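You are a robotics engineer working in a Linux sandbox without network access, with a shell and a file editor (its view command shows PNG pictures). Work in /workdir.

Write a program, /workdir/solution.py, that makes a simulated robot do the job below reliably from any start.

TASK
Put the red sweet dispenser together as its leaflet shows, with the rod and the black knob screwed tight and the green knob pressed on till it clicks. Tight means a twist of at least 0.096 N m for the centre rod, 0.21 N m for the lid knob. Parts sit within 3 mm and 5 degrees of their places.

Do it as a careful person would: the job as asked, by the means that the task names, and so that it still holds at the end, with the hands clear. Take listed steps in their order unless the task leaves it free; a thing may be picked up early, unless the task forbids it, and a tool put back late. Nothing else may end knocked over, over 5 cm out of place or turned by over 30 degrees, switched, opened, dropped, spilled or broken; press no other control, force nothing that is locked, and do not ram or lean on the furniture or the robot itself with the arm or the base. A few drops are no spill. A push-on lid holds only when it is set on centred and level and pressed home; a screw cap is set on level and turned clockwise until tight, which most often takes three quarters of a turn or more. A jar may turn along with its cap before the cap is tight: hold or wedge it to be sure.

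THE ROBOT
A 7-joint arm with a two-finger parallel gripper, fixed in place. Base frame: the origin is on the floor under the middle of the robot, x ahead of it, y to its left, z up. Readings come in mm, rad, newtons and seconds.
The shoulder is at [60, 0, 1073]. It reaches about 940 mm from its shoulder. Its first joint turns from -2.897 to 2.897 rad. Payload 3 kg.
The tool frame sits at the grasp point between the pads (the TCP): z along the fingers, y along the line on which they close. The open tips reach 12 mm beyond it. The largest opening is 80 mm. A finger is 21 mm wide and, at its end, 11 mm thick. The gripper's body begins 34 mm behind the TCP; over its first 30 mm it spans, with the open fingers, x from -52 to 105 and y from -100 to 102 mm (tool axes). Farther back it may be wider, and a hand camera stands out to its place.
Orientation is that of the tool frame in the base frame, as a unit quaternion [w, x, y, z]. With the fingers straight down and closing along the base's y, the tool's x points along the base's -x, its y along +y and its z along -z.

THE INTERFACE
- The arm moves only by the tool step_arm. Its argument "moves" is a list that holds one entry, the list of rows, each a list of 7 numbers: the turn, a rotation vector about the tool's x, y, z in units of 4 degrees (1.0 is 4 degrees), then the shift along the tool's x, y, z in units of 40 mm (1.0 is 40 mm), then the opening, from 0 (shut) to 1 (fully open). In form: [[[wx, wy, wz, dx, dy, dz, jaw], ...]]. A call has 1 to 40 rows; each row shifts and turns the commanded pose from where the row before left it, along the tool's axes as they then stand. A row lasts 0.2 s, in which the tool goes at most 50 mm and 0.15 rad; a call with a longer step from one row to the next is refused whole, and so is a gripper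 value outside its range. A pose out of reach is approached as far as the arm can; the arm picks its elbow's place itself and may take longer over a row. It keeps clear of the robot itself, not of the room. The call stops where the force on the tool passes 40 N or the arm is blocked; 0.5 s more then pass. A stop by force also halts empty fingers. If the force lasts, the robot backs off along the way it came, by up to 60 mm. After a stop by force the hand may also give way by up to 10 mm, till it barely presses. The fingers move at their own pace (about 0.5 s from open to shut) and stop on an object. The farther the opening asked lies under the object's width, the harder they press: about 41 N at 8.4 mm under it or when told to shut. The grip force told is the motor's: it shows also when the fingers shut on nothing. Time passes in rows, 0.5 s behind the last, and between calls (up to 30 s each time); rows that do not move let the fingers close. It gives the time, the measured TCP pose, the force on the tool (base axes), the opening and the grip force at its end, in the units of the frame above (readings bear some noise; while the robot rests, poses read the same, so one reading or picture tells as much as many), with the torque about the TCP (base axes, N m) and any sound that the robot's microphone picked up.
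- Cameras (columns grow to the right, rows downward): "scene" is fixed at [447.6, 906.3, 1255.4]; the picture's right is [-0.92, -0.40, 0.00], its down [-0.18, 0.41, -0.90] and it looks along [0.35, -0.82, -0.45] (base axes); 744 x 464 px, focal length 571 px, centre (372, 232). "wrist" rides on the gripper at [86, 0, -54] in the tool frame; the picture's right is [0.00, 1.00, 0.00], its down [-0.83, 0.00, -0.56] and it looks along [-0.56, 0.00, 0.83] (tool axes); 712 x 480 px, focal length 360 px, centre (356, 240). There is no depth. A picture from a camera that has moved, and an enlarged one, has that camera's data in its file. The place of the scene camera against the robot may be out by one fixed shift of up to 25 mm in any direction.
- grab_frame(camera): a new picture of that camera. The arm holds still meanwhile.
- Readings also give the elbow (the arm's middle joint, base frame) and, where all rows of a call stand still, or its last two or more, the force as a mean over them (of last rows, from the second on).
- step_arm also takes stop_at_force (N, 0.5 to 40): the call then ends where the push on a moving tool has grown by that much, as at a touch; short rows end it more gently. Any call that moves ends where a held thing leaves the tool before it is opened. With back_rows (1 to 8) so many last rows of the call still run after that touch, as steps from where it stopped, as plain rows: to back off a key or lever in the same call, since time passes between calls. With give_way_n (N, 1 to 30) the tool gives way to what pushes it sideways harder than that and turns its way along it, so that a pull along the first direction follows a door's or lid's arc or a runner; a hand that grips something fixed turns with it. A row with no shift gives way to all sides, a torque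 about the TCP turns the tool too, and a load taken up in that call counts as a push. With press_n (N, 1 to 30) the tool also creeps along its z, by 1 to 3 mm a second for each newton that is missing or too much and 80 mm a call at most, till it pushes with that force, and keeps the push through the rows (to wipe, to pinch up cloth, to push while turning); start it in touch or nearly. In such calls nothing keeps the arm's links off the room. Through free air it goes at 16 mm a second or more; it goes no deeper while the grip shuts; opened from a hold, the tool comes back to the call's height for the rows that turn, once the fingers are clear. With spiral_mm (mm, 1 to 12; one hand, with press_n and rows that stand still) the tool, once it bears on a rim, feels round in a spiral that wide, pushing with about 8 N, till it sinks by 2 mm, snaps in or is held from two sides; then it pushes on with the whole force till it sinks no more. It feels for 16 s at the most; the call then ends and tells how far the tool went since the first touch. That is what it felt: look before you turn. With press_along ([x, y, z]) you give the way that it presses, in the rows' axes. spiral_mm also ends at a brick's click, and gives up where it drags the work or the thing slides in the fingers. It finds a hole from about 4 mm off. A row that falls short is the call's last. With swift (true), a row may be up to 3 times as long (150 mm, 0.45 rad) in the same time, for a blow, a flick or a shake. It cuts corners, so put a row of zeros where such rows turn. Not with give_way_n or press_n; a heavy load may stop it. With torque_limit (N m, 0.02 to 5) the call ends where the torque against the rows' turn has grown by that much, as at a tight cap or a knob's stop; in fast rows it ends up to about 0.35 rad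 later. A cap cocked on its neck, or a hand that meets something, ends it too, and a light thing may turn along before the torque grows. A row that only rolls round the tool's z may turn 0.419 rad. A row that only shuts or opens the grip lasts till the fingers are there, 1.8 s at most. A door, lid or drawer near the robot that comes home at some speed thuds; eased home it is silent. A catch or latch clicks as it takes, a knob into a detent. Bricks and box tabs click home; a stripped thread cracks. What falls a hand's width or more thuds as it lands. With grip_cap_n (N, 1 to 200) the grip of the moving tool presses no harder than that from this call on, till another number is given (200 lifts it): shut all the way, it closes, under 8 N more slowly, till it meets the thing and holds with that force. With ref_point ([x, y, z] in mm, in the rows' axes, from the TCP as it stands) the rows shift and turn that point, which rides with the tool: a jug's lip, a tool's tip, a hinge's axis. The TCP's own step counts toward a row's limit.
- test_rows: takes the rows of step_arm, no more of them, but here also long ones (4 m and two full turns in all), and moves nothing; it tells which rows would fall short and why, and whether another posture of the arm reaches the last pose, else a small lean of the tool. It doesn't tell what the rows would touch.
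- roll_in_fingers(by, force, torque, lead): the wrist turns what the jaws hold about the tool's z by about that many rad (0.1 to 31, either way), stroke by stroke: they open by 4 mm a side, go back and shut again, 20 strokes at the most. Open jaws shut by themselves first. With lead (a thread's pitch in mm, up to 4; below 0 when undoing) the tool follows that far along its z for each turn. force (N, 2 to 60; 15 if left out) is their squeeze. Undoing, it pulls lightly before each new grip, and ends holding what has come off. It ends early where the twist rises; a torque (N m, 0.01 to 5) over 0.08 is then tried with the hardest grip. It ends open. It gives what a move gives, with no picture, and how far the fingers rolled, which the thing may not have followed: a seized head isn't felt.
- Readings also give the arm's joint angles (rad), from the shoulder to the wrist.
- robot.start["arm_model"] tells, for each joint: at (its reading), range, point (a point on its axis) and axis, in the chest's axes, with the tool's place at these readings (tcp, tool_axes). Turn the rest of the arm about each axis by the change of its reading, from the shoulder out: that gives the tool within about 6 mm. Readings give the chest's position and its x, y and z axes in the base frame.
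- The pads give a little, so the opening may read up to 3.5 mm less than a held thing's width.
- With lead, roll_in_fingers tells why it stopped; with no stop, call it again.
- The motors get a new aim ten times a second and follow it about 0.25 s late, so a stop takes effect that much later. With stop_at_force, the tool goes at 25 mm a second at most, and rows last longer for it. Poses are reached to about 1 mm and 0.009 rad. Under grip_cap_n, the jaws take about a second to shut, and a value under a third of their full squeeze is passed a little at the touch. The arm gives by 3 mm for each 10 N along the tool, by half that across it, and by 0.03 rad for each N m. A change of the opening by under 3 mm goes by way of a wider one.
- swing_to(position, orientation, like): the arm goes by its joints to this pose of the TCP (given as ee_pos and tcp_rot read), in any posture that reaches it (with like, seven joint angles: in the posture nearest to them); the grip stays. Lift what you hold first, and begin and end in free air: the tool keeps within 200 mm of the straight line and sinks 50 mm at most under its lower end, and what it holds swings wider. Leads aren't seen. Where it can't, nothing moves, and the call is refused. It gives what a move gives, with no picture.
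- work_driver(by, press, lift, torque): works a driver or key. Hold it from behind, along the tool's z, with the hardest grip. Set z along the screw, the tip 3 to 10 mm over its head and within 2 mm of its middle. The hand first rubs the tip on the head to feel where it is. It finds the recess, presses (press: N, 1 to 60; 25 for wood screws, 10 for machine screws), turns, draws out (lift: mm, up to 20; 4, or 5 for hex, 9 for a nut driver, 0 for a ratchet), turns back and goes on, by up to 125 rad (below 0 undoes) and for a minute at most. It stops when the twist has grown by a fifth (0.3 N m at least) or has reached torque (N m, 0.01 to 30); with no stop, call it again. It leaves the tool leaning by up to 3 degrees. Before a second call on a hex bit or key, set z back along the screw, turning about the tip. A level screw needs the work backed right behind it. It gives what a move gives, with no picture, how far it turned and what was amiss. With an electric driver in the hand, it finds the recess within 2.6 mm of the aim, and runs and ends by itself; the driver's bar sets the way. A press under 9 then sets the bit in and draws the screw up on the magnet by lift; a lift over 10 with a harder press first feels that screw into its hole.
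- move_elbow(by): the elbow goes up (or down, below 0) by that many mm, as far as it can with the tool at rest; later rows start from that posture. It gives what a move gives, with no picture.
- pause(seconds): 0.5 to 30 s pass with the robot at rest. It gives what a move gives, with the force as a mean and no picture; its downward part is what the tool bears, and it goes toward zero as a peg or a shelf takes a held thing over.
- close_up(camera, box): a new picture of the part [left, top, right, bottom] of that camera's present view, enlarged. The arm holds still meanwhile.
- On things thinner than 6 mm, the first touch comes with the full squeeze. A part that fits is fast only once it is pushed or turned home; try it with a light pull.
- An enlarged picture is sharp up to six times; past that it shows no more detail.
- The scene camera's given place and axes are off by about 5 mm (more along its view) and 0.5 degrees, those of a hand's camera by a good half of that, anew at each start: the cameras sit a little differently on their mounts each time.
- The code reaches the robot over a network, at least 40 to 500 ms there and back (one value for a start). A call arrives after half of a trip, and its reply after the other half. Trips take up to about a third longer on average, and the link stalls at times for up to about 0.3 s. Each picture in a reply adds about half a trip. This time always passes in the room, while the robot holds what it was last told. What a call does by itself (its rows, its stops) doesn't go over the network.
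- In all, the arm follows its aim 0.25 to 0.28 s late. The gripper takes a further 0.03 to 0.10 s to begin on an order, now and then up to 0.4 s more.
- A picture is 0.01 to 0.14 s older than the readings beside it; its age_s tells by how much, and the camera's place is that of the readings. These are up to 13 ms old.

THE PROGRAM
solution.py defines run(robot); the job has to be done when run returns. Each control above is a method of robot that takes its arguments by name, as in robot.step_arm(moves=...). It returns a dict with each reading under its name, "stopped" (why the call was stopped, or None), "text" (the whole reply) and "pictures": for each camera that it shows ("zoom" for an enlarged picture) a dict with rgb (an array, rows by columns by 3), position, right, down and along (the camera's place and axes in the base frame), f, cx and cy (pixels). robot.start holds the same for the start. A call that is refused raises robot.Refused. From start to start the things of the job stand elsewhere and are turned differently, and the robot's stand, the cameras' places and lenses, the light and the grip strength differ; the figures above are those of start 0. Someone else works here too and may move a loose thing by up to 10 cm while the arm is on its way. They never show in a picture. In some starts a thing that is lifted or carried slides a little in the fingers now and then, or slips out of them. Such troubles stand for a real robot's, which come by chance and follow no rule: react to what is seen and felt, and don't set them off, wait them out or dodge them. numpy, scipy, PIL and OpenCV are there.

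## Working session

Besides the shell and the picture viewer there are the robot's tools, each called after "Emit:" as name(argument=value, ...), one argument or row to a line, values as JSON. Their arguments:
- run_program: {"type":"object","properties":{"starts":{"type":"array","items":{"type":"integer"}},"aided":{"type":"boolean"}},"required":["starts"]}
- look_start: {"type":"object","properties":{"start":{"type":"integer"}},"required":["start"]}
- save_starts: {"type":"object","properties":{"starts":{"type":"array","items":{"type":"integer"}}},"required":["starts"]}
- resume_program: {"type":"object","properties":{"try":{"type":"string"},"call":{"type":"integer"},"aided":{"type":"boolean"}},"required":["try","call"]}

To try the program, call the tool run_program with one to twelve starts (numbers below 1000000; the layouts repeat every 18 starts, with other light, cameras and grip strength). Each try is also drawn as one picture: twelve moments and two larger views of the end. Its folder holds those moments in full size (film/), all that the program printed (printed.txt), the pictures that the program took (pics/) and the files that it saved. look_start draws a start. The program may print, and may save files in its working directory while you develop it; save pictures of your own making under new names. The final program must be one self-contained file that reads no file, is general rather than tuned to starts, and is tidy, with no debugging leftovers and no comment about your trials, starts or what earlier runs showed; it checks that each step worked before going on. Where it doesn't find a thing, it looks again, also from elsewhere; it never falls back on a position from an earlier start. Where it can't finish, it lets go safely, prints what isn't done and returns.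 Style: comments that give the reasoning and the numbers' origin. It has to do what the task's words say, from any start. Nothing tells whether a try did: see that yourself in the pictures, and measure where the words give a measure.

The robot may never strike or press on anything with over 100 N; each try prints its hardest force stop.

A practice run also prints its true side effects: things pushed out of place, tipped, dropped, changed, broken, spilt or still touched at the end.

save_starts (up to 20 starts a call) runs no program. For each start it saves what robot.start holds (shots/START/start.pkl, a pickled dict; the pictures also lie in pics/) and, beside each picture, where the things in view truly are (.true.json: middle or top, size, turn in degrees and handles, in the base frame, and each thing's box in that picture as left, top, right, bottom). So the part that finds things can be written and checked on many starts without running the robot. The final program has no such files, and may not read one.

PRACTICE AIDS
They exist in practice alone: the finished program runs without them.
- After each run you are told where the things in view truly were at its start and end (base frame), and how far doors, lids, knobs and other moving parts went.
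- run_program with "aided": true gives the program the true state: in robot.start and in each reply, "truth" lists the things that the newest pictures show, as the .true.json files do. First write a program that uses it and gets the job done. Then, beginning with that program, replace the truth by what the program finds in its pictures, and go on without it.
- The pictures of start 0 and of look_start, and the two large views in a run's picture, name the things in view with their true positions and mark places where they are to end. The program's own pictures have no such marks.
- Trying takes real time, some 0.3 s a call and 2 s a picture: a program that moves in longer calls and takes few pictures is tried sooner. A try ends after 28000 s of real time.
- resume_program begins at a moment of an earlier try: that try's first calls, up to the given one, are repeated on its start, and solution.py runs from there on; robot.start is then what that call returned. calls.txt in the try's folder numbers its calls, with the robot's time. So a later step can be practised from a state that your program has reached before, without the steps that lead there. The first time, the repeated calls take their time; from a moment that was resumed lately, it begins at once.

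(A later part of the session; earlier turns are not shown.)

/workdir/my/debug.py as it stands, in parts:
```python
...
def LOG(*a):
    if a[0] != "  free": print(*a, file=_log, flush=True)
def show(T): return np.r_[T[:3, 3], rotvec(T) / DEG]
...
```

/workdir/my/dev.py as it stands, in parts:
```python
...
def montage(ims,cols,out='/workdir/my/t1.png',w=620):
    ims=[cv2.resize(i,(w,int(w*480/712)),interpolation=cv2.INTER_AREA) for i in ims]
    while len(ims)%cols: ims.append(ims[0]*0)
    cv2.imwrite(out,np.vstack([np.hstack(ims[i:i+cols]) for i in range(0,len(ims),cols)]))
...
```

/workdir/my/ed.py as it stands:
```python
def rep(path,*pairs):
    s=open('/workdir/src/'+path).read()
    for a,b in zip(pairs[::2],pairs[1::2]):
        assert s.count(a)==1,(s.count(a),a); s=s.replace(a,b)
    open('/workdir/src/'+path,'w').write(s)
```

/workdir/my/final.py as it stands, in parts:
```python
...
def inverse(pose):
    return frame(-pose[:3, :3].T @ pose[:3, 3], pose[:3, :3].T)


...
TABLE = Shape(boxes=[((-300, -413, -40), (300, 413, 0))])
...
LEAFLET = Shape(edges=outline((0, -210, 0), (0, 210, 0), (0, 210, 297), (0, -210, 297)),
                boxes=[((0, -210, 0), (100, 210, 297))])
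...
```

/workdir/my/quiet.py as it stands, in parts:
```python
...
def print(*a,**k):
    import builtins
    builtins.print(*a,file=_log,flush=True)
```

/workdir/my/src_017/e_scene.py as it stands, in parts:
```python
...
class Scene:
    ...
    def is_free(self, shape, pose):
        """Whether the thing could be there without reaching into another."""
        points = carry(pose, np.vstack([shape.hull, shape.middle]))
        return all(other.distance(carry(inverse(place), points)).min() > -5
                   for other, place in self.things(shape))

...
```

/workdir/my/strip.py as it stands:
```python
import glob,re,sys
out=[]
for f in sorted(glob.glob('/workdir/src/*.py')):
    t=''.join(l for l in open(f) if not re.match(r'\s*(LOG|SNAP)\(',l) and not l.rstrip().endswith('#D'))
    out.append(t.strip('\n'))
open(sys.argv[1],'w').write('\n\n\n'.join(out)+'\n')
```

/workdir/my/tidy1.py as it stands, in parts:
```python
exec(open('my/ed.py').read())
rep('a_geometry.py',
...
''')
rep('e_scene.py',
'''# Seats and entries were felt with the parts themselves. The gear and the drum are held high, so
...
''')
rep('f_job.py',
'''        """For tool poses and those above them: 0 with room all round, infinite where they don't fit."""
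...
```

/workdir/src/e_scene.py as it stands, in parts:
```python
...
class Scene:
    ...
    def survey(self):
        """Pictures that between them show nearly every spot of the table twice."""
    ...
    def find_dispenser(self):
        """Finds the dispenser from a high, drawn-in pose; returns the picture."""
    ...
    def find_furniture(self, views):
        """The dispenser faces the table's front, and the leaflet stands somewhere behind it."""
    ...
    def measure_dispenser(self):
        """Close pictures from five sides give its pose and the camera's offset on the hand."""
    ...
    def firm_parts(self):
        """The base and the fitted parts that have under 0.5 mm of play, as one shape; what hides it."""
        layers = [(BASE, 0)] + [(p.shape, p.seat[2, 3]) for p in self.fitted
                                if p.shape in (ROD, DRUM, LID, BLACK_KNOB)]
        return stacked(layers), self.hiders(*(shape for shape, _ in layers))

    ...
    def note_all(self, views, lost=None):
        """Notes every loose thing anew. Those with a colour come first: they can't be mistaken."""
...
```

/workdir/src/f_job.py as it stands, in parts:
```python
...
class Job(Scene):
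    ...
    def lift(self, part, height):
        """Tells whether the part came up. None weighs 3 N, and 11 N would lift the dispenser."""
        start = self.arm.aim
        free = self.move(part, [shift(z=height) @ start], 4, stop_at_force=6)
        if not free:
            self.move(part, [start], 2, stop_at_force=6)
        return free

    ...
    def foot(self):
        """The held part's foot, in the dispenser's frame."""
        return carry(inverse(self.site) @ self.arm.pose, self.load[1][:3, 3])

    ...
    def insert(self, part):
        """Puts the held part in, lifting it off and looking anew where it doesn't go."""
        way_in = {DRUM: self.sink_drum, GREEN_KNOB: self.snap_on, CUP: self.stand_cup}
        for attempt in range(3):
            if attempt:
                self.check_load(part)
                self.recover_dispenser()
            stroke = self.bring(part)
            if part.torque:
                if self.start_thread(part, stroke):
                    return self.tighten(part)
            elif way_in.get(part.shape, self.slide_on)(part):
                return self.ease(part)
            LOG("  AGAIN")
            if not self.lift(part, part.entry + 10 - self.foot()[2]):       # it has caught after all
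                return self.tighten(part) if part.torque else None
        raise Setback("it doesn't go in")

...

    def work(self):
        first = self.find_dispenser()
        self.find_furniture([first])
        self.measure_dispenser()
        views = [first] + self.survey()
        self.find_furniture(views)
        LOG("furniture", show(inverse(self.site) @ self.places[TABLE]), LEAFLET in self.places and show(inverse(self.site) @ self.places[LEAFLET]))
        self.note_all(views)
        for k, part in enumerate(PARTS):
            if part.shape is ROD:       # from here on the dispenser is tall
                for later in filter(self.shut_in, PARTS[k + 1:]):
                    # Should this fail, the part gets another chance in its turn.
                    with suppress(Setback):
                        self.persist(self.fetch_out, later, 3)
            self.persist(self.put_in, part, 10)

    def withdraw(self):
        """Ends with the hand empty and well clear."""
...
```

```bash
cd /workdir; cat > my/tidy2.py <<'EOF'
exec(open('my/ed.py').read())
rep('e_scene.py',
'''        """The base and the fitted parts that have under 0.5 mm of play, as one shape; what hides it."""
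''','''        """The base and its parts with under 0.5 mm of play as one shape, and what may hide that."""
''')
rep('f_job.py',
'''            if not self.lift(part, part.entry + 10 - self.foot()[2]):       # it has caught after all
''','''            if not self.lift(part, part.entry + 10 - self.foot()[2]):   # it has caught after all
''',
'''    def work(self):
        first = self.find_dispenser()
        self.find_furniture([first])
        self.measure_dispenser()
        views = [first] + self.survey()
        self.find_furniture(views)
        LOG("furniture", show(inverse(self.site) @ self.places[TABLE]), LEAFLET in self.places and show(inverse(self.site) @ self.places[LEAFLET]))
        self.note_all(views)
        for k, part''','''    def look_round(self):
        """Finds the dispenser, the furniture and the loose things, if need be all over again."""
        for _ in range(3):
            try:
                first = self.find_dispenser()
                self.find_furniture([first])
                self.measure_dispenser()
                views = [first] + self.survey()
                self.find_furniture(views)
                LOG("furniture", show(inverse(self.site) @ self.places[TABLE]), LEAFLET in self.places and show(inverse(self.site) @ self.places[LEAFLET]))
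                return self.note_all(views)
            except Setback as setback:
                LOG("SETBACK looking round", setback)
                trouble, self.arm.error[:] = setback, 0
                self.withdraw()
        raise trouble

    def work(self):
        """The whole job, in the leaflet's order."""
        self.look_round()
        for k, part''')
EOF
python3 my/tidy2.py
python3 my/strip.py my/final2.py; awk 'length>100' my/final2.py | wc -l; wc -l my/final2.py
cat > my/astdiff.py <<'EOF'
import ast,sys
def funcs(p):
    t=ast.parse(open(p).read()); out={}
    def walk(n,pre):
        for c in n.body:
            if isinstance(c,(ast.FunctionDef,)):
                for m in ast.walk(c):
                    if isinstance(m,ast.FunctionDef) and ast.get_docstring(m): m.body=m.body[1:]
                out[pre+c.name]=ast.dump(c)
            elif isinstance(c,ast.ClassDef): walk(c,c.name+'.')
            elif isinstance(c,ast.Assign): out[ast.unparse(c.targets[0])]=ast.dump(c)
    walk(t,''); return out
a,b=funcs(sys.argv[1]),funcs(sys.argv[2])
print([k for k in {**a,**b} if a.get(k)!=b.get(k)])
# names defined but never used, and names used but never defined
src=open(sys.argv[2]).read(); t=ast.parse(src)
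import builtins,collections
loads=collections.Counter(n.id for n in ast.walk(t) if isinstance(n,ast.Name) and isinstance(n.ctx,ast.Load))
loads.update(n.attr for n in ast.walk(t) if isinstance(n,ast.Attribute) and isinstance(n.ctx,ast.Load))
print('unused',[k for k in b if not loads[k.split('.')[-1]] and '__' not in k])
import symtable
def chk(s,top):
    for x in s.get_symbols():
        if x.is_global() and x.is_referenced() and x.get_name() not in top and not hasattr(builtins,x.get_name()): print('undefined',s.get_name(),x.get_name())
        if s.get_type()=='function' and x.is_local() and not x.is_referenced() and x.get_name() not in ('_','self','.0'):
            def used(c): return any(y.get_name()==x.get_name() and y.is_free() for y in c.get_symbols()) or any(used(d) for d in c.get_children())
            if not any(used(c) for c in s.get_children()): print('unused local',s.get_name(),x.get_name())
    for c in s.get_children(): chk(c,top)
s=symtable.symtable(src,'x','exec'); chk(s,{x.get_name() for x in s.get_symbols() if x.is_assigned() or x.is_imported() or x.is_namespace()})
attrs={n.attr for n in ast.walk(t) if isinstance(n,ast.Attribute) and isinstance(n.ctx,ast.Store)}
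print('unused attrs',[x for x in attrs if not any(isinstance(n,ast.Attribute) and n.attr==x and isinstance(n.ctx,ast.Load) for n in ast.walk(t))])
EOF
python3 my/astdiff.py my/final.py my/final2.py; grep -n -i -E "trial|start [0-9]|earlier|run [0-9]|debug|todo|truth|aided" my/final2.py
```

```text
0
2124 my/final2.py
['Shape.__init__', 'Shape.edges', 'fit', 'calibrate', 'Linkage.sway', 'Arm.look', 'clearance', 'hops', 'open_route', 'Scene.inset', 'Scene.unwind', 'Scene.table_spots', 'Scene.look_at', 'Scene.is_possible', 'Scene.rest_pose', 'Scene.any_attitude', 'Scene.search_dispenser', 'Scene.right_way_round', 'Job.best_seating', 'Job.best_parking', 'Job.regret', 'Job.cramped_grip', 'Job.check_load', 'Job.lower', 'Job.clear_keys', 'Job.sink_drum', 'Job.stand_cup', 'Job.free_hand', 'Job.put_in', 'Job.work', 'Scene.room', 'Job.look_round']
unused ['(UPPER_ARM, FOREARM, WRIST_OFFSET, HAND_LENGTH)', 'run']
unused local distance beyond
unused local distance z
unused local distance radius
unused local stacked lifted
unused local lifted z
unused local finger_boxes opening
unused local finger_boxes sections
unused local finger_boxes side
unused local edge_maps strength
unused local edge_maps angle
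unused local edge_maps disc
unused local misses moved
unused local misses offset
unused local follow step
unused local follow turn_step
unused local skin step
unused local clearance gaps
unused local hops steps
unused local hops k
unused local ways_between rise
unused local ways_between step
unused local things but
unused local vantages distances
unused local effort here
unused local look_at points
unused local reddest column
unused local find_dispenser poses
unused local candidates middle
unused local any_attitude middle
unused local any_attitude own
unused local search_dispenser ground
unused local best_parking leaning
unused local best_parking lying
unused local best_parking yaw
unused local best_parking lean
unused local cramped_grip random
unused local cramped_grip rated
unused local cramped_grip sizes
unused local cramped_grip scale
unused local start_thread axis
unused attrs []
```

```bash
cd /workdir; python3 my/strip.py solution.py; python3 -c "import solution"; ls; md5sum solution.py; cp -r src my/src_037
```

```text
my
pics
runs
shots
solution.py
src
start0
44ef925e9786fd1daa4e6878633b2180  solution.py
```

Emit:
run_program(
  starts=[110,111,112,113,114,115,116,117,118,119,120,121],
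)

```text
start 110: the program ran to its end; ended at 980 s after 347 calls; force stops 0; side effects: none; picture: runs/037_start110/film.png
truly, at the start (base frame, mm): drive gear middle [484.0, 304.0, 750.0], turned -84.0 degrees; portion wheel middle [133.0, 743.0, 753.0], turned -146.0 degrees; guard plate middle [174.0, 586.0, 747.0], turned -124.0 degrees; dispenser drum middle [243.0, 834.0, 795.0], turned 122.0 degrees; dispenser lid middle [312.0, 690.0, 752.0], turned -37.0 degrees; catch cup middle [589.0, 243.0, 757.0], turned -117.0 degrees; centre rod middle [660.0, 298.0, 816.0], turned -46.0 degrees; lid knob middle [665.0, 399.0, 750.0], turned 4.0 degrees; turning knob middle [562.0, 489.0, 752.0], turned -146.0 degrees
truly, at the end (base frame, mm): drive gear middle [374.0, 522.0, 816.0], turned -69.0 degrees; portion wheel middle [374.0, 523.0, 824.0], turned -151.0 degrees; guard plate middle [365.0, 513.0, 835.0], turned -45.0 degrees; dispenser drum middle [373.0, 522.0, 891.0], turned 67.0 degrees; dispenser lid middle [374.0, 522.0, 952.0], turned -62.0 degrees; catch cup middle [295.0, 444.0, 765.0], turned -32.0 degrees; centre rod middle [373.0, 522.0, 908.0], turned 34.0 degrees; lid knob middle [373.0, 522.0, 974.0], turned 177.0 degrees; turning knob middle [440.0, 456.0, 812.0], turned 69.0 degrees; dispenser base middle [363.0, 478.0, 795.0], turned -45.0 degrees
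The dispenser is put together.

start 111: the program ran to its end; ended at 837 s after 305 calls; force stops 0; side effects: none; picture: runs/037_start111/film.png
truly, at the start (base frame, mm): drive gear middle [314.0, -445.0, 750.0], turned 68.0 degrees; portion wheel middle [625.0, -34.0, 753.0], turned 7.0 degrees; guard plate middle [540.0, -131.0, 747.0], turned 138.0 degrees; dispenser drum middle [834.0, -241.0, 795.0], turned -126.0 degrees; dispenser lid middle [641.0, -220.0, 752.0], turned -46.0 degrees; catch cup middle [217.0, -507.0, 757.0], turned 70.0 degrees; centre rod middle [396.0, -644.0, 816.0], turned -134.0 degrees; lid knob middle [304.0, -576.0, 750.0], turned -160.0 degrees; turning knob middle [325.0, -704.0, 752.0], turned -88.0 degrees; dispenser base middle [477.0, -363.0, 795.0], turned -135.0 degrees
truly, at the end (base frame, mm): drive gear middle [522.0, -373.0, 816.0], turned 83.0 degrees; portion wheel middle [522.0, -374.0, 824.0], turned -28.0 degrees; guard plate middle [513.0, -365.0, 835.0], turned -135.0 degrees; dispenser drum middle [522.0, -374.0, 891.0], turned -173.0 degrees; dispenser lid middle [522.0, -374.0, 952.0], turned -61.0 degrees; catch cup middle [445.0, -296.0, 765.0], turned 105.0 degrees; centre rod middle [522.0, -373.0, 908.0], turned -20.0 degrees; lid knob middle [522.0, -373.0, 974.0], turned 33.0 degrees; turning knob middle [456.0, -440.0, 812.0], turned 79.0 degrees; dispenser base middle [477.0, -363.0, 795.0], turned -135.0 degrees
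The dispenser is put together.

start 112: the program ran to its end; ended at 1249 s after 493 calls; force stops 0; side effects: none; picture: runs/037_start112/film.png
truly, at the start (base frame, mm): drive gear middle [626.0, 84.0, 750.0], turned 20.0 degrees; portion wheel middle [280.0, 399.0, 753.0], turned 20.0 degrees; guard plate middle [387.0, 285.0, 747.0], turned -132.0 degrees; dispenser drum middle [374.0, 528.0, 795.0], turned -85.0 degrees; dispenser lid middle [477.0, 399.0, 752.0], turned 137.0 degrees; catch cup middle [705.0, -64.0, 757.0], turned -91.0 degrees; centre rod middle [781.0, 114.0, 816.0], turned -48.0 degrees; lid knob middle [537.0, 47.0, 750.0], turned 122.0 degrees; turning knob middle [867.0, 31.0, 752.0], turned -17.0 degrees; dispenser base middle [504.0, 194.0, 795.0], turned -45.0 degrees; dispenser leaflet middle [715.0, 411.0, 873.0], turned -45.0 degrees; peg board middle [742.0, 156.0, 754.0], turned -48.0 degrees
truly, at the end (base frame, mm): drive gear middle [516.0, 240.0, 816.0], turned -55.0 degrees; portion wheel middle [516.0, 239.0, 824.0], turned -19.0 degrees; guard plate middle [507.0, 231.0, 835.0], turned -46.0 degrees; dispenser drum middle [516.0, 239.0, 891.0], turned -111.0 degrees; dispenser lid middle [516.0, 239.0, 952.0], turned 93.0 degrees; catch cup middle [436.0, 164.0, 765.0], turned 44.0 degrees; centre rod middle [516.0, 240.0, 908.0], turned 68.0 degrees; lid knob middle [516.0, 240.0, 974.0], turned -85.0 degrees; turning knob middle [581.0, 172.0, 812.0], turned 147.0 degrees; dispenser base middle [504.0, 195.0, 795.0], turned -46.0 degrees; dispenser leaflet middle [715.0, 411.0, 873.0], turned -45.0 degrees
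The dispenser is put together.

start 113: the program ran to its end; ended at 840 s after 341 calls; force stops 0; side effects: none; picture: runs/037_start113/film.png
truly, at the start (base frame, mm): drive gear middle [427.0, 326.0, 750.0], turned 57.0 degrees; portion wheel middle [35.0, 653.0, 753.0], turned 54.0 degrees; guard plate middle [142.0, 560.0, 747.0], turned -54.0 degrees; dispenser drum middle [139.0, 799.0, 795.0], turned 167.0 degrees; dispenser lid middle [256.0, 687.0, 752.0], turned -55.0 degrees; catch cup middle [545.0, 299.0, 757.0], turned -21.0 degrees; centre rod middle [585.0, 407.0, 816.0], turned -53.0 degrees; lid knob middle [516.0, 375.0, 750.0], turned -68.0 degrees; turning knob middle [544.0, 199.0, 752.0], turned -123.0 degrees; dispenser base middle [327.0, 513.0, 795.0], turned -45.0 degrees
truly, at the end (base frame, mm): portion wheel middle [339.0, 558.0, 824.0], turned 79.0 degrees; guard plate middle [329.0, 550.0, 835.0], turned -45.0 degrees; dispenser drum middle [338.0, 557.0, 891.0], turned 132.0 degrees; dispenser lid middle [339.0, 558.0, 952.0], turned -89.0 degrees; catch cup middle [261.0, 479.0, 765.0], turned 64.0 degrees; centre rod middle [338.0, 557.0, 908.0], turned 65.0 degrees; lid knob middle [338.0, 557.0, 974.0], turned 93.0 degrees; turning knob middle [404.0, 491.0, 812.0], turned -8.0 degrees; dispenser base middle [327.0, 513.0, 795.0], turned -45.0 degrees
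The dispenser is put together.

start 114: the program ran to its end; ended at 1067 s after 370 calls; force stops 0; side effects: none; picture: runs/037_start114/film.png
truly, at the start (base frame, mm): drive gear middle [387.0, 346.0, 750.0], turned -163.0 degrees; portion wheel middle [42.0, 650.0, 753.0], turned -45.0 degrees; guard plate middle [149.0, 567.0, 747.0], turned -56.0 degrees; dispenser drum middle [144.0, 789.0, 795.0], turned 120.0 degrees; dispenser lid middle [277.0, 704.0, 752.0], turned -45.0 degrees; catch cup middle [495.0, 262.0, 757.0], turned 48.0 degrees; centre rod middle [649.0, 359.0, 816.0], turned -42.0 degrees; lid knob middle [698.0, 383.0, 750.0], turned -84.0 degrees; turning knob middle [394.0, 651.0, 752.0], turned -109.0 degrees
truly, at the end (base frame, mm): portion wheel middle [338.0, 558.0, 824.0], turned -70.0 degrees; guard plate middle [330.0, 549.0, 835.0], turned -45.0 degrees; dispenser drum middle [338.0, 557.0, 891.0], turned 94.0 degrees; dispenser lid middle [338.0, 557.0, 952.0], turned -57.0 degrees; catch cup middle [261.0, 479.0, 765.0], turned 83.0 degrees; centre rod middle [338.0, 557.0, 908.0], turned 49.0 degrees; lid knob middle [338.0, 557.0, 974.0], turned 83.0 degrees; turning knob middle [404.0, 491.0, 812.0], turned 7.0 degrees; dispenser base middle [327.0, 513.0, 795.0], turned -45.0 degrees
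The dispenser is put together.

start 115: the program ran to its end; ended at 888 s after 315 calls; force stops 0; side effects: none; picture: runs/037_start115/film.png
truly, at the start (base frame, mm): drive gear middle [494.0, 283.0, 750.0], turned 69.0 degrees; portion wheel middle [105.0, 698.0, 753.0], turned 88.0 degrees; guard plate middle [197.0, 577.0, 747.0], turned 11.0 degrees; dispenser drum middle [262.0, 853.0, 795.0], turned -32.0 degrees; dispenser lid middle [348.0, 723.0, 752.0], turned -34.0 degrees; catch cup middle [575.0, 194.0, 757.0], turned -133.0 degrees; centre rod middle [676.0, 357.0, 816.0], turned -44.0 degrees; lid knob middle [567.0, 352.0, 750.0], turned 28.0 degrees; turning knob middle [750.0, 416.0, 752.0], turned -125.0 degrees
truly, at the end (base frame, mm): portion wheel middle [409.0, 557.0, 824.0], turned 53.0 degrees; guard plate middle [400.0, 548.0, 835.0], turned -45.0 degrees; dispenser drum middle [410.0, 557.0, 891.0], turned -74.0 degrees; dispenser lid middle [409.0, 558.0, 952.0], turned -129.0 degrees; catch cup middle [332.0, 479.0, 765.0], turned -98.0 degrees; centre rod middle [409.0, 557.0, 908.0], turned 78.0 degrees; lid knob middle [409.0, 557.0, 974.0], turned -156.0 degrees; turning knob middle [475.0, 491.0, 812.0], turned 40.0 degrees; dispenser base middle [398.0, 513.0, 795.0], turned -45.0 degrees
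The dispenser is put together.

start 116: the program ran to its end; ended at 791 s after 316 calls; force stops 0; side effects: none; picture: runs/037_start116/film.png
truly, at the start (base frame, mm): drive gear middle [429.0, 242.0, 750.0], turned 55.0 degrees; portion wheel middle [114.0, 646.0, 753.0], turned 58.0 degrees; guard plate middle [198.0, 495.0, 747.0], turned 170.0 degrees; dispenser drum middle [260.0, 767.0, 795.0], turned -161.0 degrees; dispenser lid middle [306.0, 604.0, 752.0], turned -45.0 degrees; catch cup middle [489.0, 159.0, 757.0], turned -65.0 degrees; centre rod middle [593.0, 253.0, 816.0], turned -45.0 degrees; lid knob middle [620.0, 360.0, 750.0], turned 9.0 degrees; turning knob middle [701.0, 336.0, 752.0], turned 45.0 degrees; peg board middle [552.0, 294.0, 754.0], turned -45.0 degrees
truly, at the end (base frame, mm): drive gear middle [374.0, 451.0, 816.0], turned 59.0 degrees; portion wheel middle [373.0, 451.0, 824.0], turned 23.0 degrees; guard plate middle [365.0, 444.0, 835.0], turned -45.0 degrees; dispenser drum middle [373.0, 452.0, 891.0], turned 178.0 degrees; dispenser lid middle [374.0, 451.0, 952.0], turned -70.0 degrees; catch cup middle [296.0, 373.0, 765.0], turned -29.0 degrees; centre rod middle [373.0, 451.0, 908.0], turned 78.0 degrees; lid knob middle [373.0, 451.0, 974.0], turned -169.0 degrees; turning knob middle [440.0, 385.0, 812.0], turned 148.0 degrees; dispenser base middle [363.0, 407.0, 795.0], turned -45.0 degrees; peg board middle [552.0, 294.0, 754.0], turned -45.0 degrees
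The dispenser is put together.

start 117: the program ran to its end; ended at 599 s after 212 calls; force stops 0; side effects: none; picture: runs/037_start117/film.png
truly, at the start (base frame, mm): drive gear middle [535.0, -133.0, 750.0], turned 11.0 degrees; portion wheel middle [463.0, 399.0, 753.0], turned -38.0 degrees; guard plate middle [452.0, 246.0, 747.0], turned -82.0 degrees; dispenser drum middle [762.0, 428.0, 795.0], turned 81.0 degrees; dispenser lid middle [656.0, 283.0, 752.0], turned -93.0 degrees; catch cup middle [433.0, -96.0, 757.0], turned -123.0 degrees; centre rod middle [633.0, -213.0, 816.0], turned -90.0 degrees; lid knob middle [552.0, -231.0, 750.0], turned 24.0 degrees; turning knob middle [706.0, -166.0, 752.0], turned 64.0 degrees; dispenser base middle [544.0, 81.0, 795.0], turned -90.0 degrees; peg board middle [633.0, -155.0, 754.0], turned -90.0 degrees; dispenser leaflet middle [851.0, 94.0, 873.0], turned -89.0 degrees
truly, at the end (base frame, mm): drive gear middle [583.0, 105.0, 816.0], turned 43.0 degrees; portion wheel middle [583.0, 104.0, 824.0], turned -64.0 degrees; guard plate middle [401.0, 240.0, 747.0], turned -92.0 degrees; dispenser drum middle [762.0, 428.0, 795.0], turned 81.0 degrees; dispenser lid middle [656.0, 283.0, 752.0], turned -93.0 degrees; catch cup middle [433.0, -96.0, 757.0], turned -123.0 degrees; centre rod middle [633.0, -213.0, 816.0], turned -90.0 degrees; lid knob middle [552.0, -231.0, 750.0], turned 24.0 degrees; turning knob middle [706.0, -166.0, 752.0], turned 64.0 degrees; dispenser base middle [544.0, 81.0, 795.0], turned -90.0 degrees; peg board middle [633.0, -155.0, 754.0], turned -90.0 degrees
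Not done: guard, rod, drum, lid, black knob, green knob, cup (guard: it isn't where it was).

start 118: the program ran to its end; ended at 777 s after 311 calls; force stops 0; side effects: none; picture: runs/037_start118/film.png
truly, at the start (base frame, mm): drive gear middle [491.0, 299.0, 750.0], turned -52.0 degrees; portion wheel middle [233.0, 724.0, 753.0], turned 160.0 degrees; guard plate middle [252.0, 540.0, 747.0], turned 40.0 degrees; dispenser drum middle [345.0, 835.0, 795.0], turned -37.0 degrees; dispenser lid middle [357.0, 644.0, 752.0], turned -45.0 degrees; catch cup middle [538.0, 194.0, 757.0], turned 55.0 degrees; centre rod middle [666.0, 304.0, 816.0], turned -54.0 degrees; lid knob middle [626.0, 169.0, 750.0], turned -139.0 degrees; turning knob middle [479.0, 148.0, 752.0], turned 113.0 degrees; dispenser base middle [398.0, 442.0, 795.0], turned -45.0 degrees; peg board middle [633.0, 351.0, 754.0], turned -54.0 degrees
truly, at the end (base frame, mm): drive gear middle [409.0, 487.0, 816.0], turned -47.0 degrees; portion wheel middle [408.0, 487.0, 824.0], turned 134.0 degrees; guard plate middle [399.0, 478.0, 835.0], turned -45.0 degrees; dispenser drum middle [408.0, 486.0, 891.0], turned -93.0 degrees; dispenser lid middle [408.0, 486.0, 952.0], turned -67.0 degrees; catch cup middle [331.0, 409.0, 765.0], turned 90.0 degrees; centre rod middle [409.0, 487.0, 908.0], turned 68.0 degrees; lid knob middle [409.0, 487.0, 974.0], turned 99.0 degrees; turning knob middle [475.0, 420.0, 812.0], turned -132.0 degrees; dispenser base middle [398.0, 442.0, 795.0], turned -45.0 degrees
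The dispenser is put together.

start 119: the program ran to its end; ended at 849 s after 351 calls; force stops 0; side effects: none; picture: runs/037_start119/film.png
truly, at the start (base frame, mm): drive gear middle [430.0, 308.0, 750.0], turned 12.0 degrees; portion wheel middle [53.0, 629.0, 753.0], turned 172.0 degrees; guard plate middle [113.0, 494.0, 747.0], turned -25.0 degrees; dispenser drum middle [152.0, 732.0, 795.0], turned -40.0 degrees; dispenser lid middle [275.0, 641.0, 752.0], turned -46.0 degrees; catch cup middle [503.0, 111.0, 757.0], turned -44.0 degrees; centre rod middle [664.0, 357.0, 816.0], turned -20.0 degrees; lid knob middle [464.0, 515.0, 750.0], turned -117.0 degrees; turning knob middle [518.0, 474.0, 752.0], turned -63.0 degrees; peg board middle [609.0, 377.0, 754.0], turned -20.0 degrees
truly, at the end (base frame, mm): drive gear middle [338.0, 487.0, 816.0], turned 7.0 degrees; portion wheel middle [337.0, 486.0, 824.0], turned 137.0 degrees; guard plate middle [329.0, 478.0, 835.0], turned -45.0 degrees; dispenser drum middle [338.0, 487.0, 891.0], turned -67.0 degrees; dispenser lid middle [338.0, 487.0, 952.0], turned -50.0 degrees; catch cup middle [261.0, 408.0, 765.0], turned 1.0 degrees; centre rod middle [338.0, 486.0, 908.0], turned 115.0 degrees; lid knob middle [338.0, 486.0, 974.0], turned 170.0 degrees; turning knob middle [404.0, 420.0, 812.0], turned -58.0 degrees; dispenser base middle [327.0, 442.0, 795.0], turned -45.0 degrees
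The dispenser is put together.

start 120: the program ran to its end; ended at 875 s after 318 calls; force stops 0; side effects: none; picture: runs/037_start120/film.png
truly, at the start (base frame, mm): drive gear middle [488.0, 376.0, 750.0], turned 56.0 degrees; portion wheel middle [46.0, 669.0, 753.0], turned 125.0 degrees; guard plate middle [160.0, 568.0, 747.0], turned -163.0 degrees; dispenser drum middle [186.0, 822.0, 795.0], turned -56.0 degrees; dispenser lid middle [282.0, 719.0, 752.0], turned -44.0 degrees; catch cup middle [543.0, 283.0, 757.0], turned 149.0 degrees; centre rod middle [635.0, 385.0, 816.0], turned -41.0 degrees; lid knob middle [470.0, 202.0, 750.0], turned -96.0 degrees; turning knob middle [240.0, 377.0, 752.0], turned -117.0 degrees
truly, at the end (base frame, mm): drive gear middle [338.0, 557.0, 816.0], turned 51.0 degrees; portion wheel middle [337.0, 557.0, 824.0], turned 101.0 degrees; guard plate middle [329.0, 549.0, 835.0], turned -45.0 degrees; dispenser drum middle [338.0, 558.0, 891.0], turned -121.0 degrees; dispenser lid middle [338.0, 557.0, 952.0], turned -129.0 degrees; catch cup middle [261.0, 479.0, 765.0], turned -116.0 degrees; centre rod middle [338.0, 557.0, 908.0], turned 92.0 degrees; lid knob middle [338.0, 557.0, 974.0], turned 79.0 degrees; turning knob middle [404.0, 491.0, 812.0], turned -142.0 degrees; dispenser base middle [327.0, 513.0, 795.0], turned -45.0 degrees
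The dispenser is put together.

start 121: the program ran to its end; ended at 889 s after 317 calls; force stops 0; side effects: none; picture: runs/037_start121/film.png
truly, at the start (base frame, mm): drive gear middle [461.0, 367.0, 750.0], turned -135.0 degrees; portion wheel middle [104.0, 682.0, 753.0], turned -121.0 degrees; guard plate middle [215.0, 623.0, 747.0], turned -41.0 degrees; dispenser drum middle [233.0, 853.0, 795.0], turned 144.0 degrees; dispenser lid middle [300.0, 708.0, 752.0], turned -41.0 degrees; catch cup middle [530.0, 160.0, 757.0], turned 15.0 degrees; centre rod middle [654.0, 309.0, 816.0], turned -55.0 degrees; lid knob middle [635.0, 417.0, 750.0], turned -180.0 degrees; turning knob middle [307.0, 386.0, 752.0], turned -142.0 degrees; dispenser base middle [398.0, 513.0, 795.0], turned -45.0 degrees
truly, at the end (base frame, mm): portion wheel middle [409.0, 556.0, 824.0], turned -156.0 degrees; guard plate middle [400.0, 548.0, 835.0], turned -45.0 degrees; dispenser drum middle [409.0, 557.0, 891.0], turned 110.0 degrees; dispenser lid middle [409.0, 558.0, 952.0], turned -55.0 degrees; catch cup middle [331.0, 479.0, 765.0], turned 50.0 degrees; centre rod middle [409.0, 557.0, 908.0], turned 60.0 degrees; lid knob middle [409.0, 557.0, 974.0], turned -20.0 degrees; turning knob middle [475.0, 491.0, 812.0], turned -67.0 degrees; dispenser base middle [398.0, 513.0, 795.0], turned -45.0 degrees
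The dispenser is put together.
```

View /workdir/runs/037_start117/film.png

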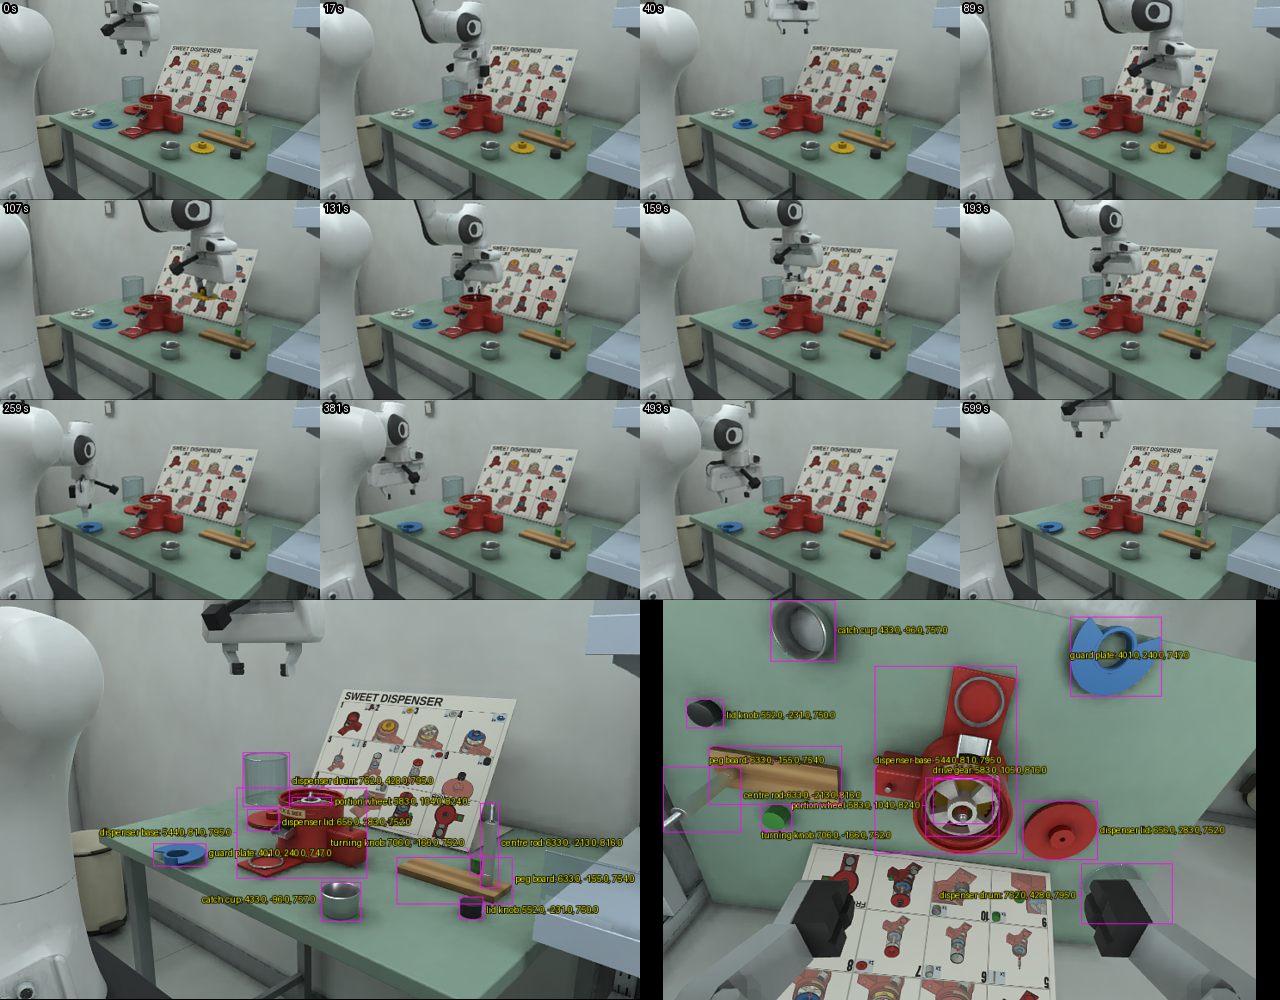

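```bash
cd /workdir; ls runs/037_start117 ; ls runs/037_start117/pics | grep png | tr '\n' ' '; cat runs/037_start117/printed.txt; sed -n 75,135p runs/037_start117/calls.txt | awk '{printf "%s:%s ", $1,$4}'; cat my/dev.py
```

```text
calls.txt
film
film.png
pics
printed.txt
solution.py
000_scene.png 000_wrist.png 003_wrist.png 007_wrist.png 011_wrist.png 013_wrist.png 016_wrist.png 019_wrist.png 024_wrist.png 027_wrist.png 030_wrist.png 035_wrist.png 039_wrist.png 043_wrist.png 048_wrist.png 052_zoom.png 056_zoom.png 061_zoom.png 067_zoom.png 081_wrist.png 084_wrist.png 087_zoom.png 089_zoom.png 094_zoom.png 100_zoom.png 102_zoom.png 117_wrist.png 119_wrist.png 122_zoom.png 126_zoom.png 130_zoom.png 136_wrist.png 138_zoom.png 140_zoom.png 143_zoom.png 145_wrist.png 147_zoom.png 149_zoom.png 153_zoom.png 162_wrist.png 164_zoom.png 166_zoom.png 170_zoom.png 172_wrist.png 174_zoom.png 176_zoom.png 180_zoom.png 183_wrist.png 185_zoom.png 187_zoom.png 190_zoom.png 192_wrist.png 194_zoom.png 196_zoom.png 200_zoom.png 202_wrist.png 204_zoom.png 206_zoom.png 210_zoom.png 218_wrist.png 221_zoom.png 223_zoom.png 227_zoom.png 235_wrist.png 237_zoom.png 239_zoom.png 243_zoom.png Not done: guard, rod, drum, lid, black knob, green knob, cup (guard: it isn't where it was).
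75:step_arm 76:close_up 77:step_arm 78:swing_to 79:swing_to 80:swing_to 81:close_up 82:swing_to 83:close_up 84:step_arm 85:step_arm 86:step_arm 87:step_arm 88:step_arm 89:step_arm 90:step_arm 91:step_arm 92:step_arm 93:step_arm 94:step_arm 95:grab_frame 96:swing_to 97:grab_frame 98:swing_to 99:swing_to 100:close_up 101:swing_to 102:swing_to 103:close_up 104:step_arm 105:step_arm 106:step_arm 107:close_up 108:step_arm 109:swing_to 110:swing_to 111:step_arm 112:grab_frame 113:swing_to 114:close_up 115:swing_to 116:close_up 117:swing_to 118:close_up 119:swing_to 120:grab_frame 121:swing_to 122:close_up 123:swing_to 124:close_up 125:swing_to 126:swing_to 127:close_up 128:step_arm 129:step_arm 130:step_arm 131:step_arm 132:step_arm 133:step_arm 134:swing_to 135:grab_frame import glob,sys,os,json
for _f in sorted(glob.glob('/workdir/src/*.py')): exec(compile(open(_f).read(),_f,'exec'))
np.set_printoptions(precision=2,suppress=True,linewidth=170)
def load(p):
    p=p[:-4] if p.endswith('.png') else p
    d=json.load(open(p+'.json')); d={k:(np.array(v) if isinstance(v,list) else v) for k,v in d.items()}
    d['rgb']=cv2.imread(p+'.png')[:,:,::-1].copy(); return d
def overlay(view,things,k=1,hiders=(),mask=True):
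    im=cv2.resize(view.image[:,:,::-1],None,fx=k,fy=k,interpolation=cv2.INTER_CUBIC).clip(0,255)
    im=(255*(im/255)**.65).astype(np.uint8)
    if mask:
        cs,_=cv2.findContours(cv2.resize(view.free,None,fx=k,fy=k,interpolation=cv2.INTER_NEAREST),cv2.RETR_LIST,cv2.CHAIN_APPROX_NONE); cv2.drawContours(im,cs,-1,(255,0,255),1)
    for sh,T in things:
        p,n=visible_edges(sh,T,view,hiders,200)
        for q in view.project(carry(T,p)):
            if abs(q).max()<3000: cv2.circle(im,(int(((q[0]+.5)*k-.5)*16),int(((q[1]+.5)*k-.5)*16)),13,(255,255,0),-1,cv2.LINE_AA,4)
    return im
def montage(ims,cols,out='/workdir/my/t1.png',w=620):
    ims=[cv2.resize(i,(w,int(w*480/712)),interpolation=cv2.INTER_AREA) for i in ims]
    while len(ims)%cols: ims.append(ims[0]*0)
    cv2.imwrite(out,np.vstack([np.hstack(ims[i:i+cols]) for i in range(0,len(ims),cols)]))
def show(T): return np.r_[T[:3,3],rotvec(T)/DEG]
def resid(shape_edges,base_shape,T,views,w=0.8,hiders=()):
    """per-curve radial / vertical correction"""
    for e in shape_edges:
        sh=Shape(edges=[e],tubes=base_shape.tubes,boxes=base_shape.boxes,opaque=base_shape.opaque); A=[];b=[];W=[];N=0
        for v in views:
            p,t=sh.edges(carry(inverse(T),v.eye),9999)
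            if not len(p): continue
            s=v.shows(carry(T,p))
            for o,oT in hiders: s&=~o.hides(carry(inverse(oT)@T,p),carry(inverse(oT),v.eye))
            p,t=p[s],t[s]
            if len(p)<3: continue
            n=v.normals(carry(T,p),t@T[:3,:3].T); at=v.project(carry(T,p)); sc=v.scale(T[:3,3])
            m,wt=nearest_edges(v,at,n,max(1.5,w*sc)); out=np.cross(t,UP)
            A.append(np.array([((v.project(carry(T,p+d))-at)*n).sum(1) for d in (out,UP,np.array([1,0,0]),np.array([0,1,0]))]).T/sc); b.append(m/sc); W.append(wt); N+=len(p)
        if not A: continue
        A,b,W=np.vstack(A),np.concatenate(b),np.concatenate(W); x=np.zeros(4)
        for i in range(10):
            ww=W/(1+((b-A@x)/.2)**2)**2; x=np.linalg.solve((A.T*ww)@A+.3*np.eye(4),(A.T*ww)@b)
        print('  curve',e[0][0],'dr,dz,dx,dy',x,'mad %.2f'%np.median(abs(b-A@x)),'w %.2f'%W.mean(),N)
_B={0:(694,81,-90),2:(363,477,-45),9:(544,81,-90),14:(644,31,-90)}
_P={0:(838,-143,-83),1:(699,-182,-77),2:(620,339,-46),3:(437,-602,-134),4:(742,157,-48),5:(551,454,-53),6:(605,397,-42),7:(634,397,-44),8:(552,294,-45),9:(633,-155,-90),10:(633,351,-54),11:(610,377,-20),12:(591,423,-41),13:(620,357,-55),14:(738,-230,-85),15:(503,419,-59),16:(537,500,-45),17:(317,-466,-125)}
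def truth(i):
    t={}
    for f in glob.glob(f'/workdir/shots/{i}/pics/*.true.json'):
        for x in json.load(open(f))['things']: t[x['name']]=x
    b=_B.get(i) or (*t['dispenser base']['centre'][:2],t['dispenser base']['yaw'])
    out={'site':shift(b[0],b[1],740)@turn(z=(b[2]+90)*DEG)@shift(39.5,23.5),'peg board':shift(*_P[i][:2],740)@turn(z=_P[i][2]*DEG)}
    for n,x in t.items():
        if n not in('dispenser base','peg board'):
            T=shift(*x['centre'][:2],x['foot_top_z'][0])@turn(z=(x['yaw']+90)*DEG)
            out[n]=T@shift(12) if n=='guard plate' else T
    return out
def stage1(i,err):
    d='/workdir/runs/%s_start%d/'%('010' if i<9 else '011',i)
    F=sorted(glob.glob(d+'pics/*_wrist.png'))[1:]
    return [View(load(f),err,80) for f in F]
def resid2(curves,solid,items,w=0.8,dof=(1,1,0,0)):
    """items: (pose, view, hiders); per-curve correction over all of them"""
    for e in curves:
        sh=Shape(edges=[e],tubes=solid.tubes,boxes=solid.boxes,opaque=solid.opaque); A=[];b=[];W=[]
        for T,v,hiders in items:
            p,t=sh.edges(carry(inverse(T),v.eye),9999)
            if not len(p): continue
            s=v.shows(carry(T,p))
            for o,oT in hiders: s&=~o.hides(carry(inverse(oT)@T,p),carry(inverse(oT),v.eye))
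            p,t=p[s],t[s]
            if len(p)<3: continue
            n=v.normals(carry(T,p),t@T[:3,:3].T); at=v.project(carry(T,p)); sc=v.scale(T[:3,3])
            m,wt=nearest_edges(v,at,n,max(1.5,w*sc)); out=np.cross(t,UP)
            A.append(np.array([((v.project(carry(T,p+d))-at)*n).sum(1) for d in (out,UP,np.array([1,0,0]),np.array([0,1,0]))]).T/sc*dof); b.append(m/sc); W.append(wt)
        if not A: continue
        A,b,W=np.vstack(A),np.concatenate(b),np.concatenate(W); x=np.zeros(4)
        for i in range(10):
            ww=W/(1+((b-A@x)/.25)**2)**2; x=np.linalg.solve((A.T*ww)@A+.3*np.eye(4),(A.T*ww)@b)
        print('  curve',e[0][0],'dr,dz,dx,dy',x,'mad %.2f'%np.median(abs(b-A@x)),'w %.2f'%W.mean(),len(W))
LOG=print
NAMES = {p.shape: p.name for p in PARTS} | {BOARD: "board"}
TNAMES={'drive gear':GEAR,'portion wheel':WHEEL,'guard plate':GUARD,'dispenser drum':DRUM,'dispenser lid':LID,'catch cup':CUP,'centre rod':ROD,'lid knob':BLACK_KNOB,'turning knob':GREEN_KNOB,'peg board':BOARD}
np.set_printoptions(legacy='1.25')
import pickle
SNAP=lambda *a:None; TRUE=lambda *a:''
SHAPES={v:k for k,v in NAMES.items()}|{'base':BASE,'table':TABLE,'leaflet':LEAFLET,'shelving':SHELVING}
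PART={p.name:p for p in PARTS}
def snaps(d,tag=None,part=None):
    out=[]; f=open(d+'/snaps.pkl','rb'); J=None
    while True:
        try: s=pickle.load(f)
        except Exception: break
        s['dir']=d
        if (tag is None or s['tag']==tag) and (part is None or s['part']==part): out.append(s)
    return out
_J={}
def views_of(s):
    d=s['dir']
    if d not in _J: _J[d]=[(f[:-5],json.load(open(f))) for f in sorted(glob.glob(d+'/pics/*.json')) if 'true' not in f and 'scene' not in f]
    out=[]
    for pos,f,cx,op in s['views']:
        n=min(_J[d],key=lambda j:length(np.array(j[1]['position'])-pos)+abs(j[1]['f']-f)+abs(j[1]['cx']-cx))[0]
        v=View(load(n),s['error'].copy() if not out else out[0].error,op); v.name=n; out.append(v)
    return out
def job_of(s):
    class A: pass
    a=A(); a.pose=a.aim=s['tool']; a.error=s['error']; J=Job(a)
    J.places={SHAPES[k]:v for k,v in s['places'].items()}; J.fitted=[PART[n] for n in s['fitted']]
    J.load=None if s['load'] is None else (PART[s['part']].shape,s['load']); return J
```

```bash
cd /workdir; export OMP_NUM_THREADS=1 OPENBLAS_NUM_THREADS=1; cat > my/t70.py <<'EOF'
exec(open('my/dev.py').read())
d='runs/037_start117/pics/'
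N=['119_wrist','122_zoom','126_zoom','130_zoom','136_wrist','138_zoom','140_zoom','143_zoom','145_wrist','147_zoom','149_zoom','153_zoom']
ims=[]
for n in N:
    im=cv2.imread(d+n+'.png'); cv2.putText(im,n,(10,30),0,1,(0,255,255),2); ims.append(im)
montage(ims,4,w=400)
EOF
python3 my/t70.py
```

```text
(no output)
```

View /workdir/my/t1.png

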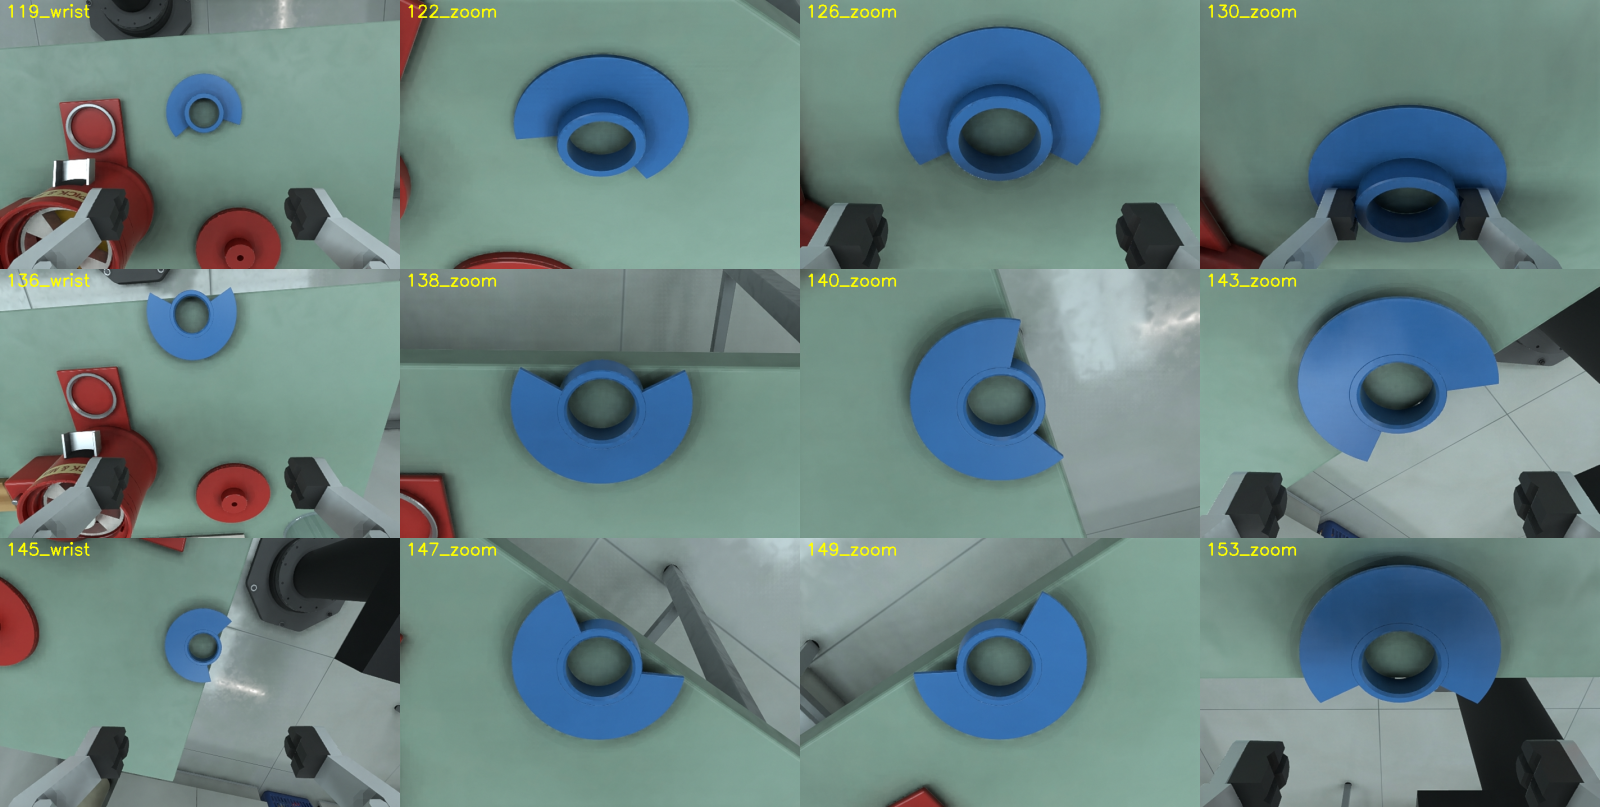

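```bash
cd /workdir; sed -n 103,113p runs/037_start117/calls.txt; cat my/t66.py; grep -l "SETBACK guard" runs/0[12]*/log.txt runs/03[01]*/log.txt | while read f; do echo $f; grep -A3 "SETBACK guard" $f | grep -E "SETBACK|inspect" | cut -c1-200 | head -4; done | head -60; ls runs | cut -c1-3 | uniq -c | tr '\n' ' '
```

```text
103 208.7 s close_up
104 210.1 s step_arm
105 213.5 s step_arm
106 215.0 s step_arm
107 215.1 s close_up
108 218.3 s step_arm
109 220.8 s swing_to
110 222.4 s swing_to
111 223.7 s step_arm
112 223.7 s grab_frame
113 227.5 s swing_to
import glob,re,sys,numpy as np
for d in sorted(glob.glob(sys.argv[1])):
    try: L=open(d+'/log.txt').read().splitlines()
    except: continue
    last=np.zeros(3); n=0
    for l in L:
        m=re.match(r'inspect ([a-z ]+?) ([\d.]+) ([\d.]+) \[(.*?)\] (\d+)',l)
        if m and float(m[3])>.45:
            last=np.array(m[4].split()[:3],float)
            if n: print('      -> found',last.round(),'tilt',m[5]); n=0
        m=re.match(r"SETBACK ([a-z ]+?) (it slipped|the held|stopped in row \d+: the held).*\[(.*?)\] ([\d.]+)",l)
        if m: print(d[5:],m[1],'from',last.round(),'at',np.array(m[3].split(),float).round(),m[2][:10],end=''); n=1
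    if n: print()
runs/013_start15/log.txt
SETBACK guard it doesn't go down 46.9
runs/013_start4/log.txt
SETBACK guard it isn't where it was 80.3
inspect guard 0.0 0.96 [-39.39 178.62 0. 0. 0. -87.59]
runs/017_start8/log.txt
SETBACK guard it didn't come up freely 0.0 [-102.55  149.16   55.86] 176.8
inspect guard 0.6 0.95 [-105.26  147.3     0.     -0.     -0.   -145.17]
runs/024_start20/log.txt
SETBACK guard it isn't where it was 79.9 [-93.1  174.45  66.81] 205.5
inspect guard 0.03 0.96 [-34.93 201.65   0.  ] 0 true[-0.6 -1.2 -0.9]
runs/031_start83/log.txt
SETBACK guard it isn't where it was 79.9 [-142.98  168.78   66.28] 200.0
inspect guard 0.0 0.96 [-72.29 134.71   0.  ] 0 true[ 0.8 -0.4 -0.9]
      1 002       1 003       1 004       1 005       1 006       1 007       1 008       1 009       9 010       9 011       1 012       8 013       1 014       2 015       1 016      12 017       1 018      12 019       1 020       1 021       1 022       1 023      12 024      12 025       4 029       4 030      12 031      12 032       1 034       1 035       1 036      12 037 
```

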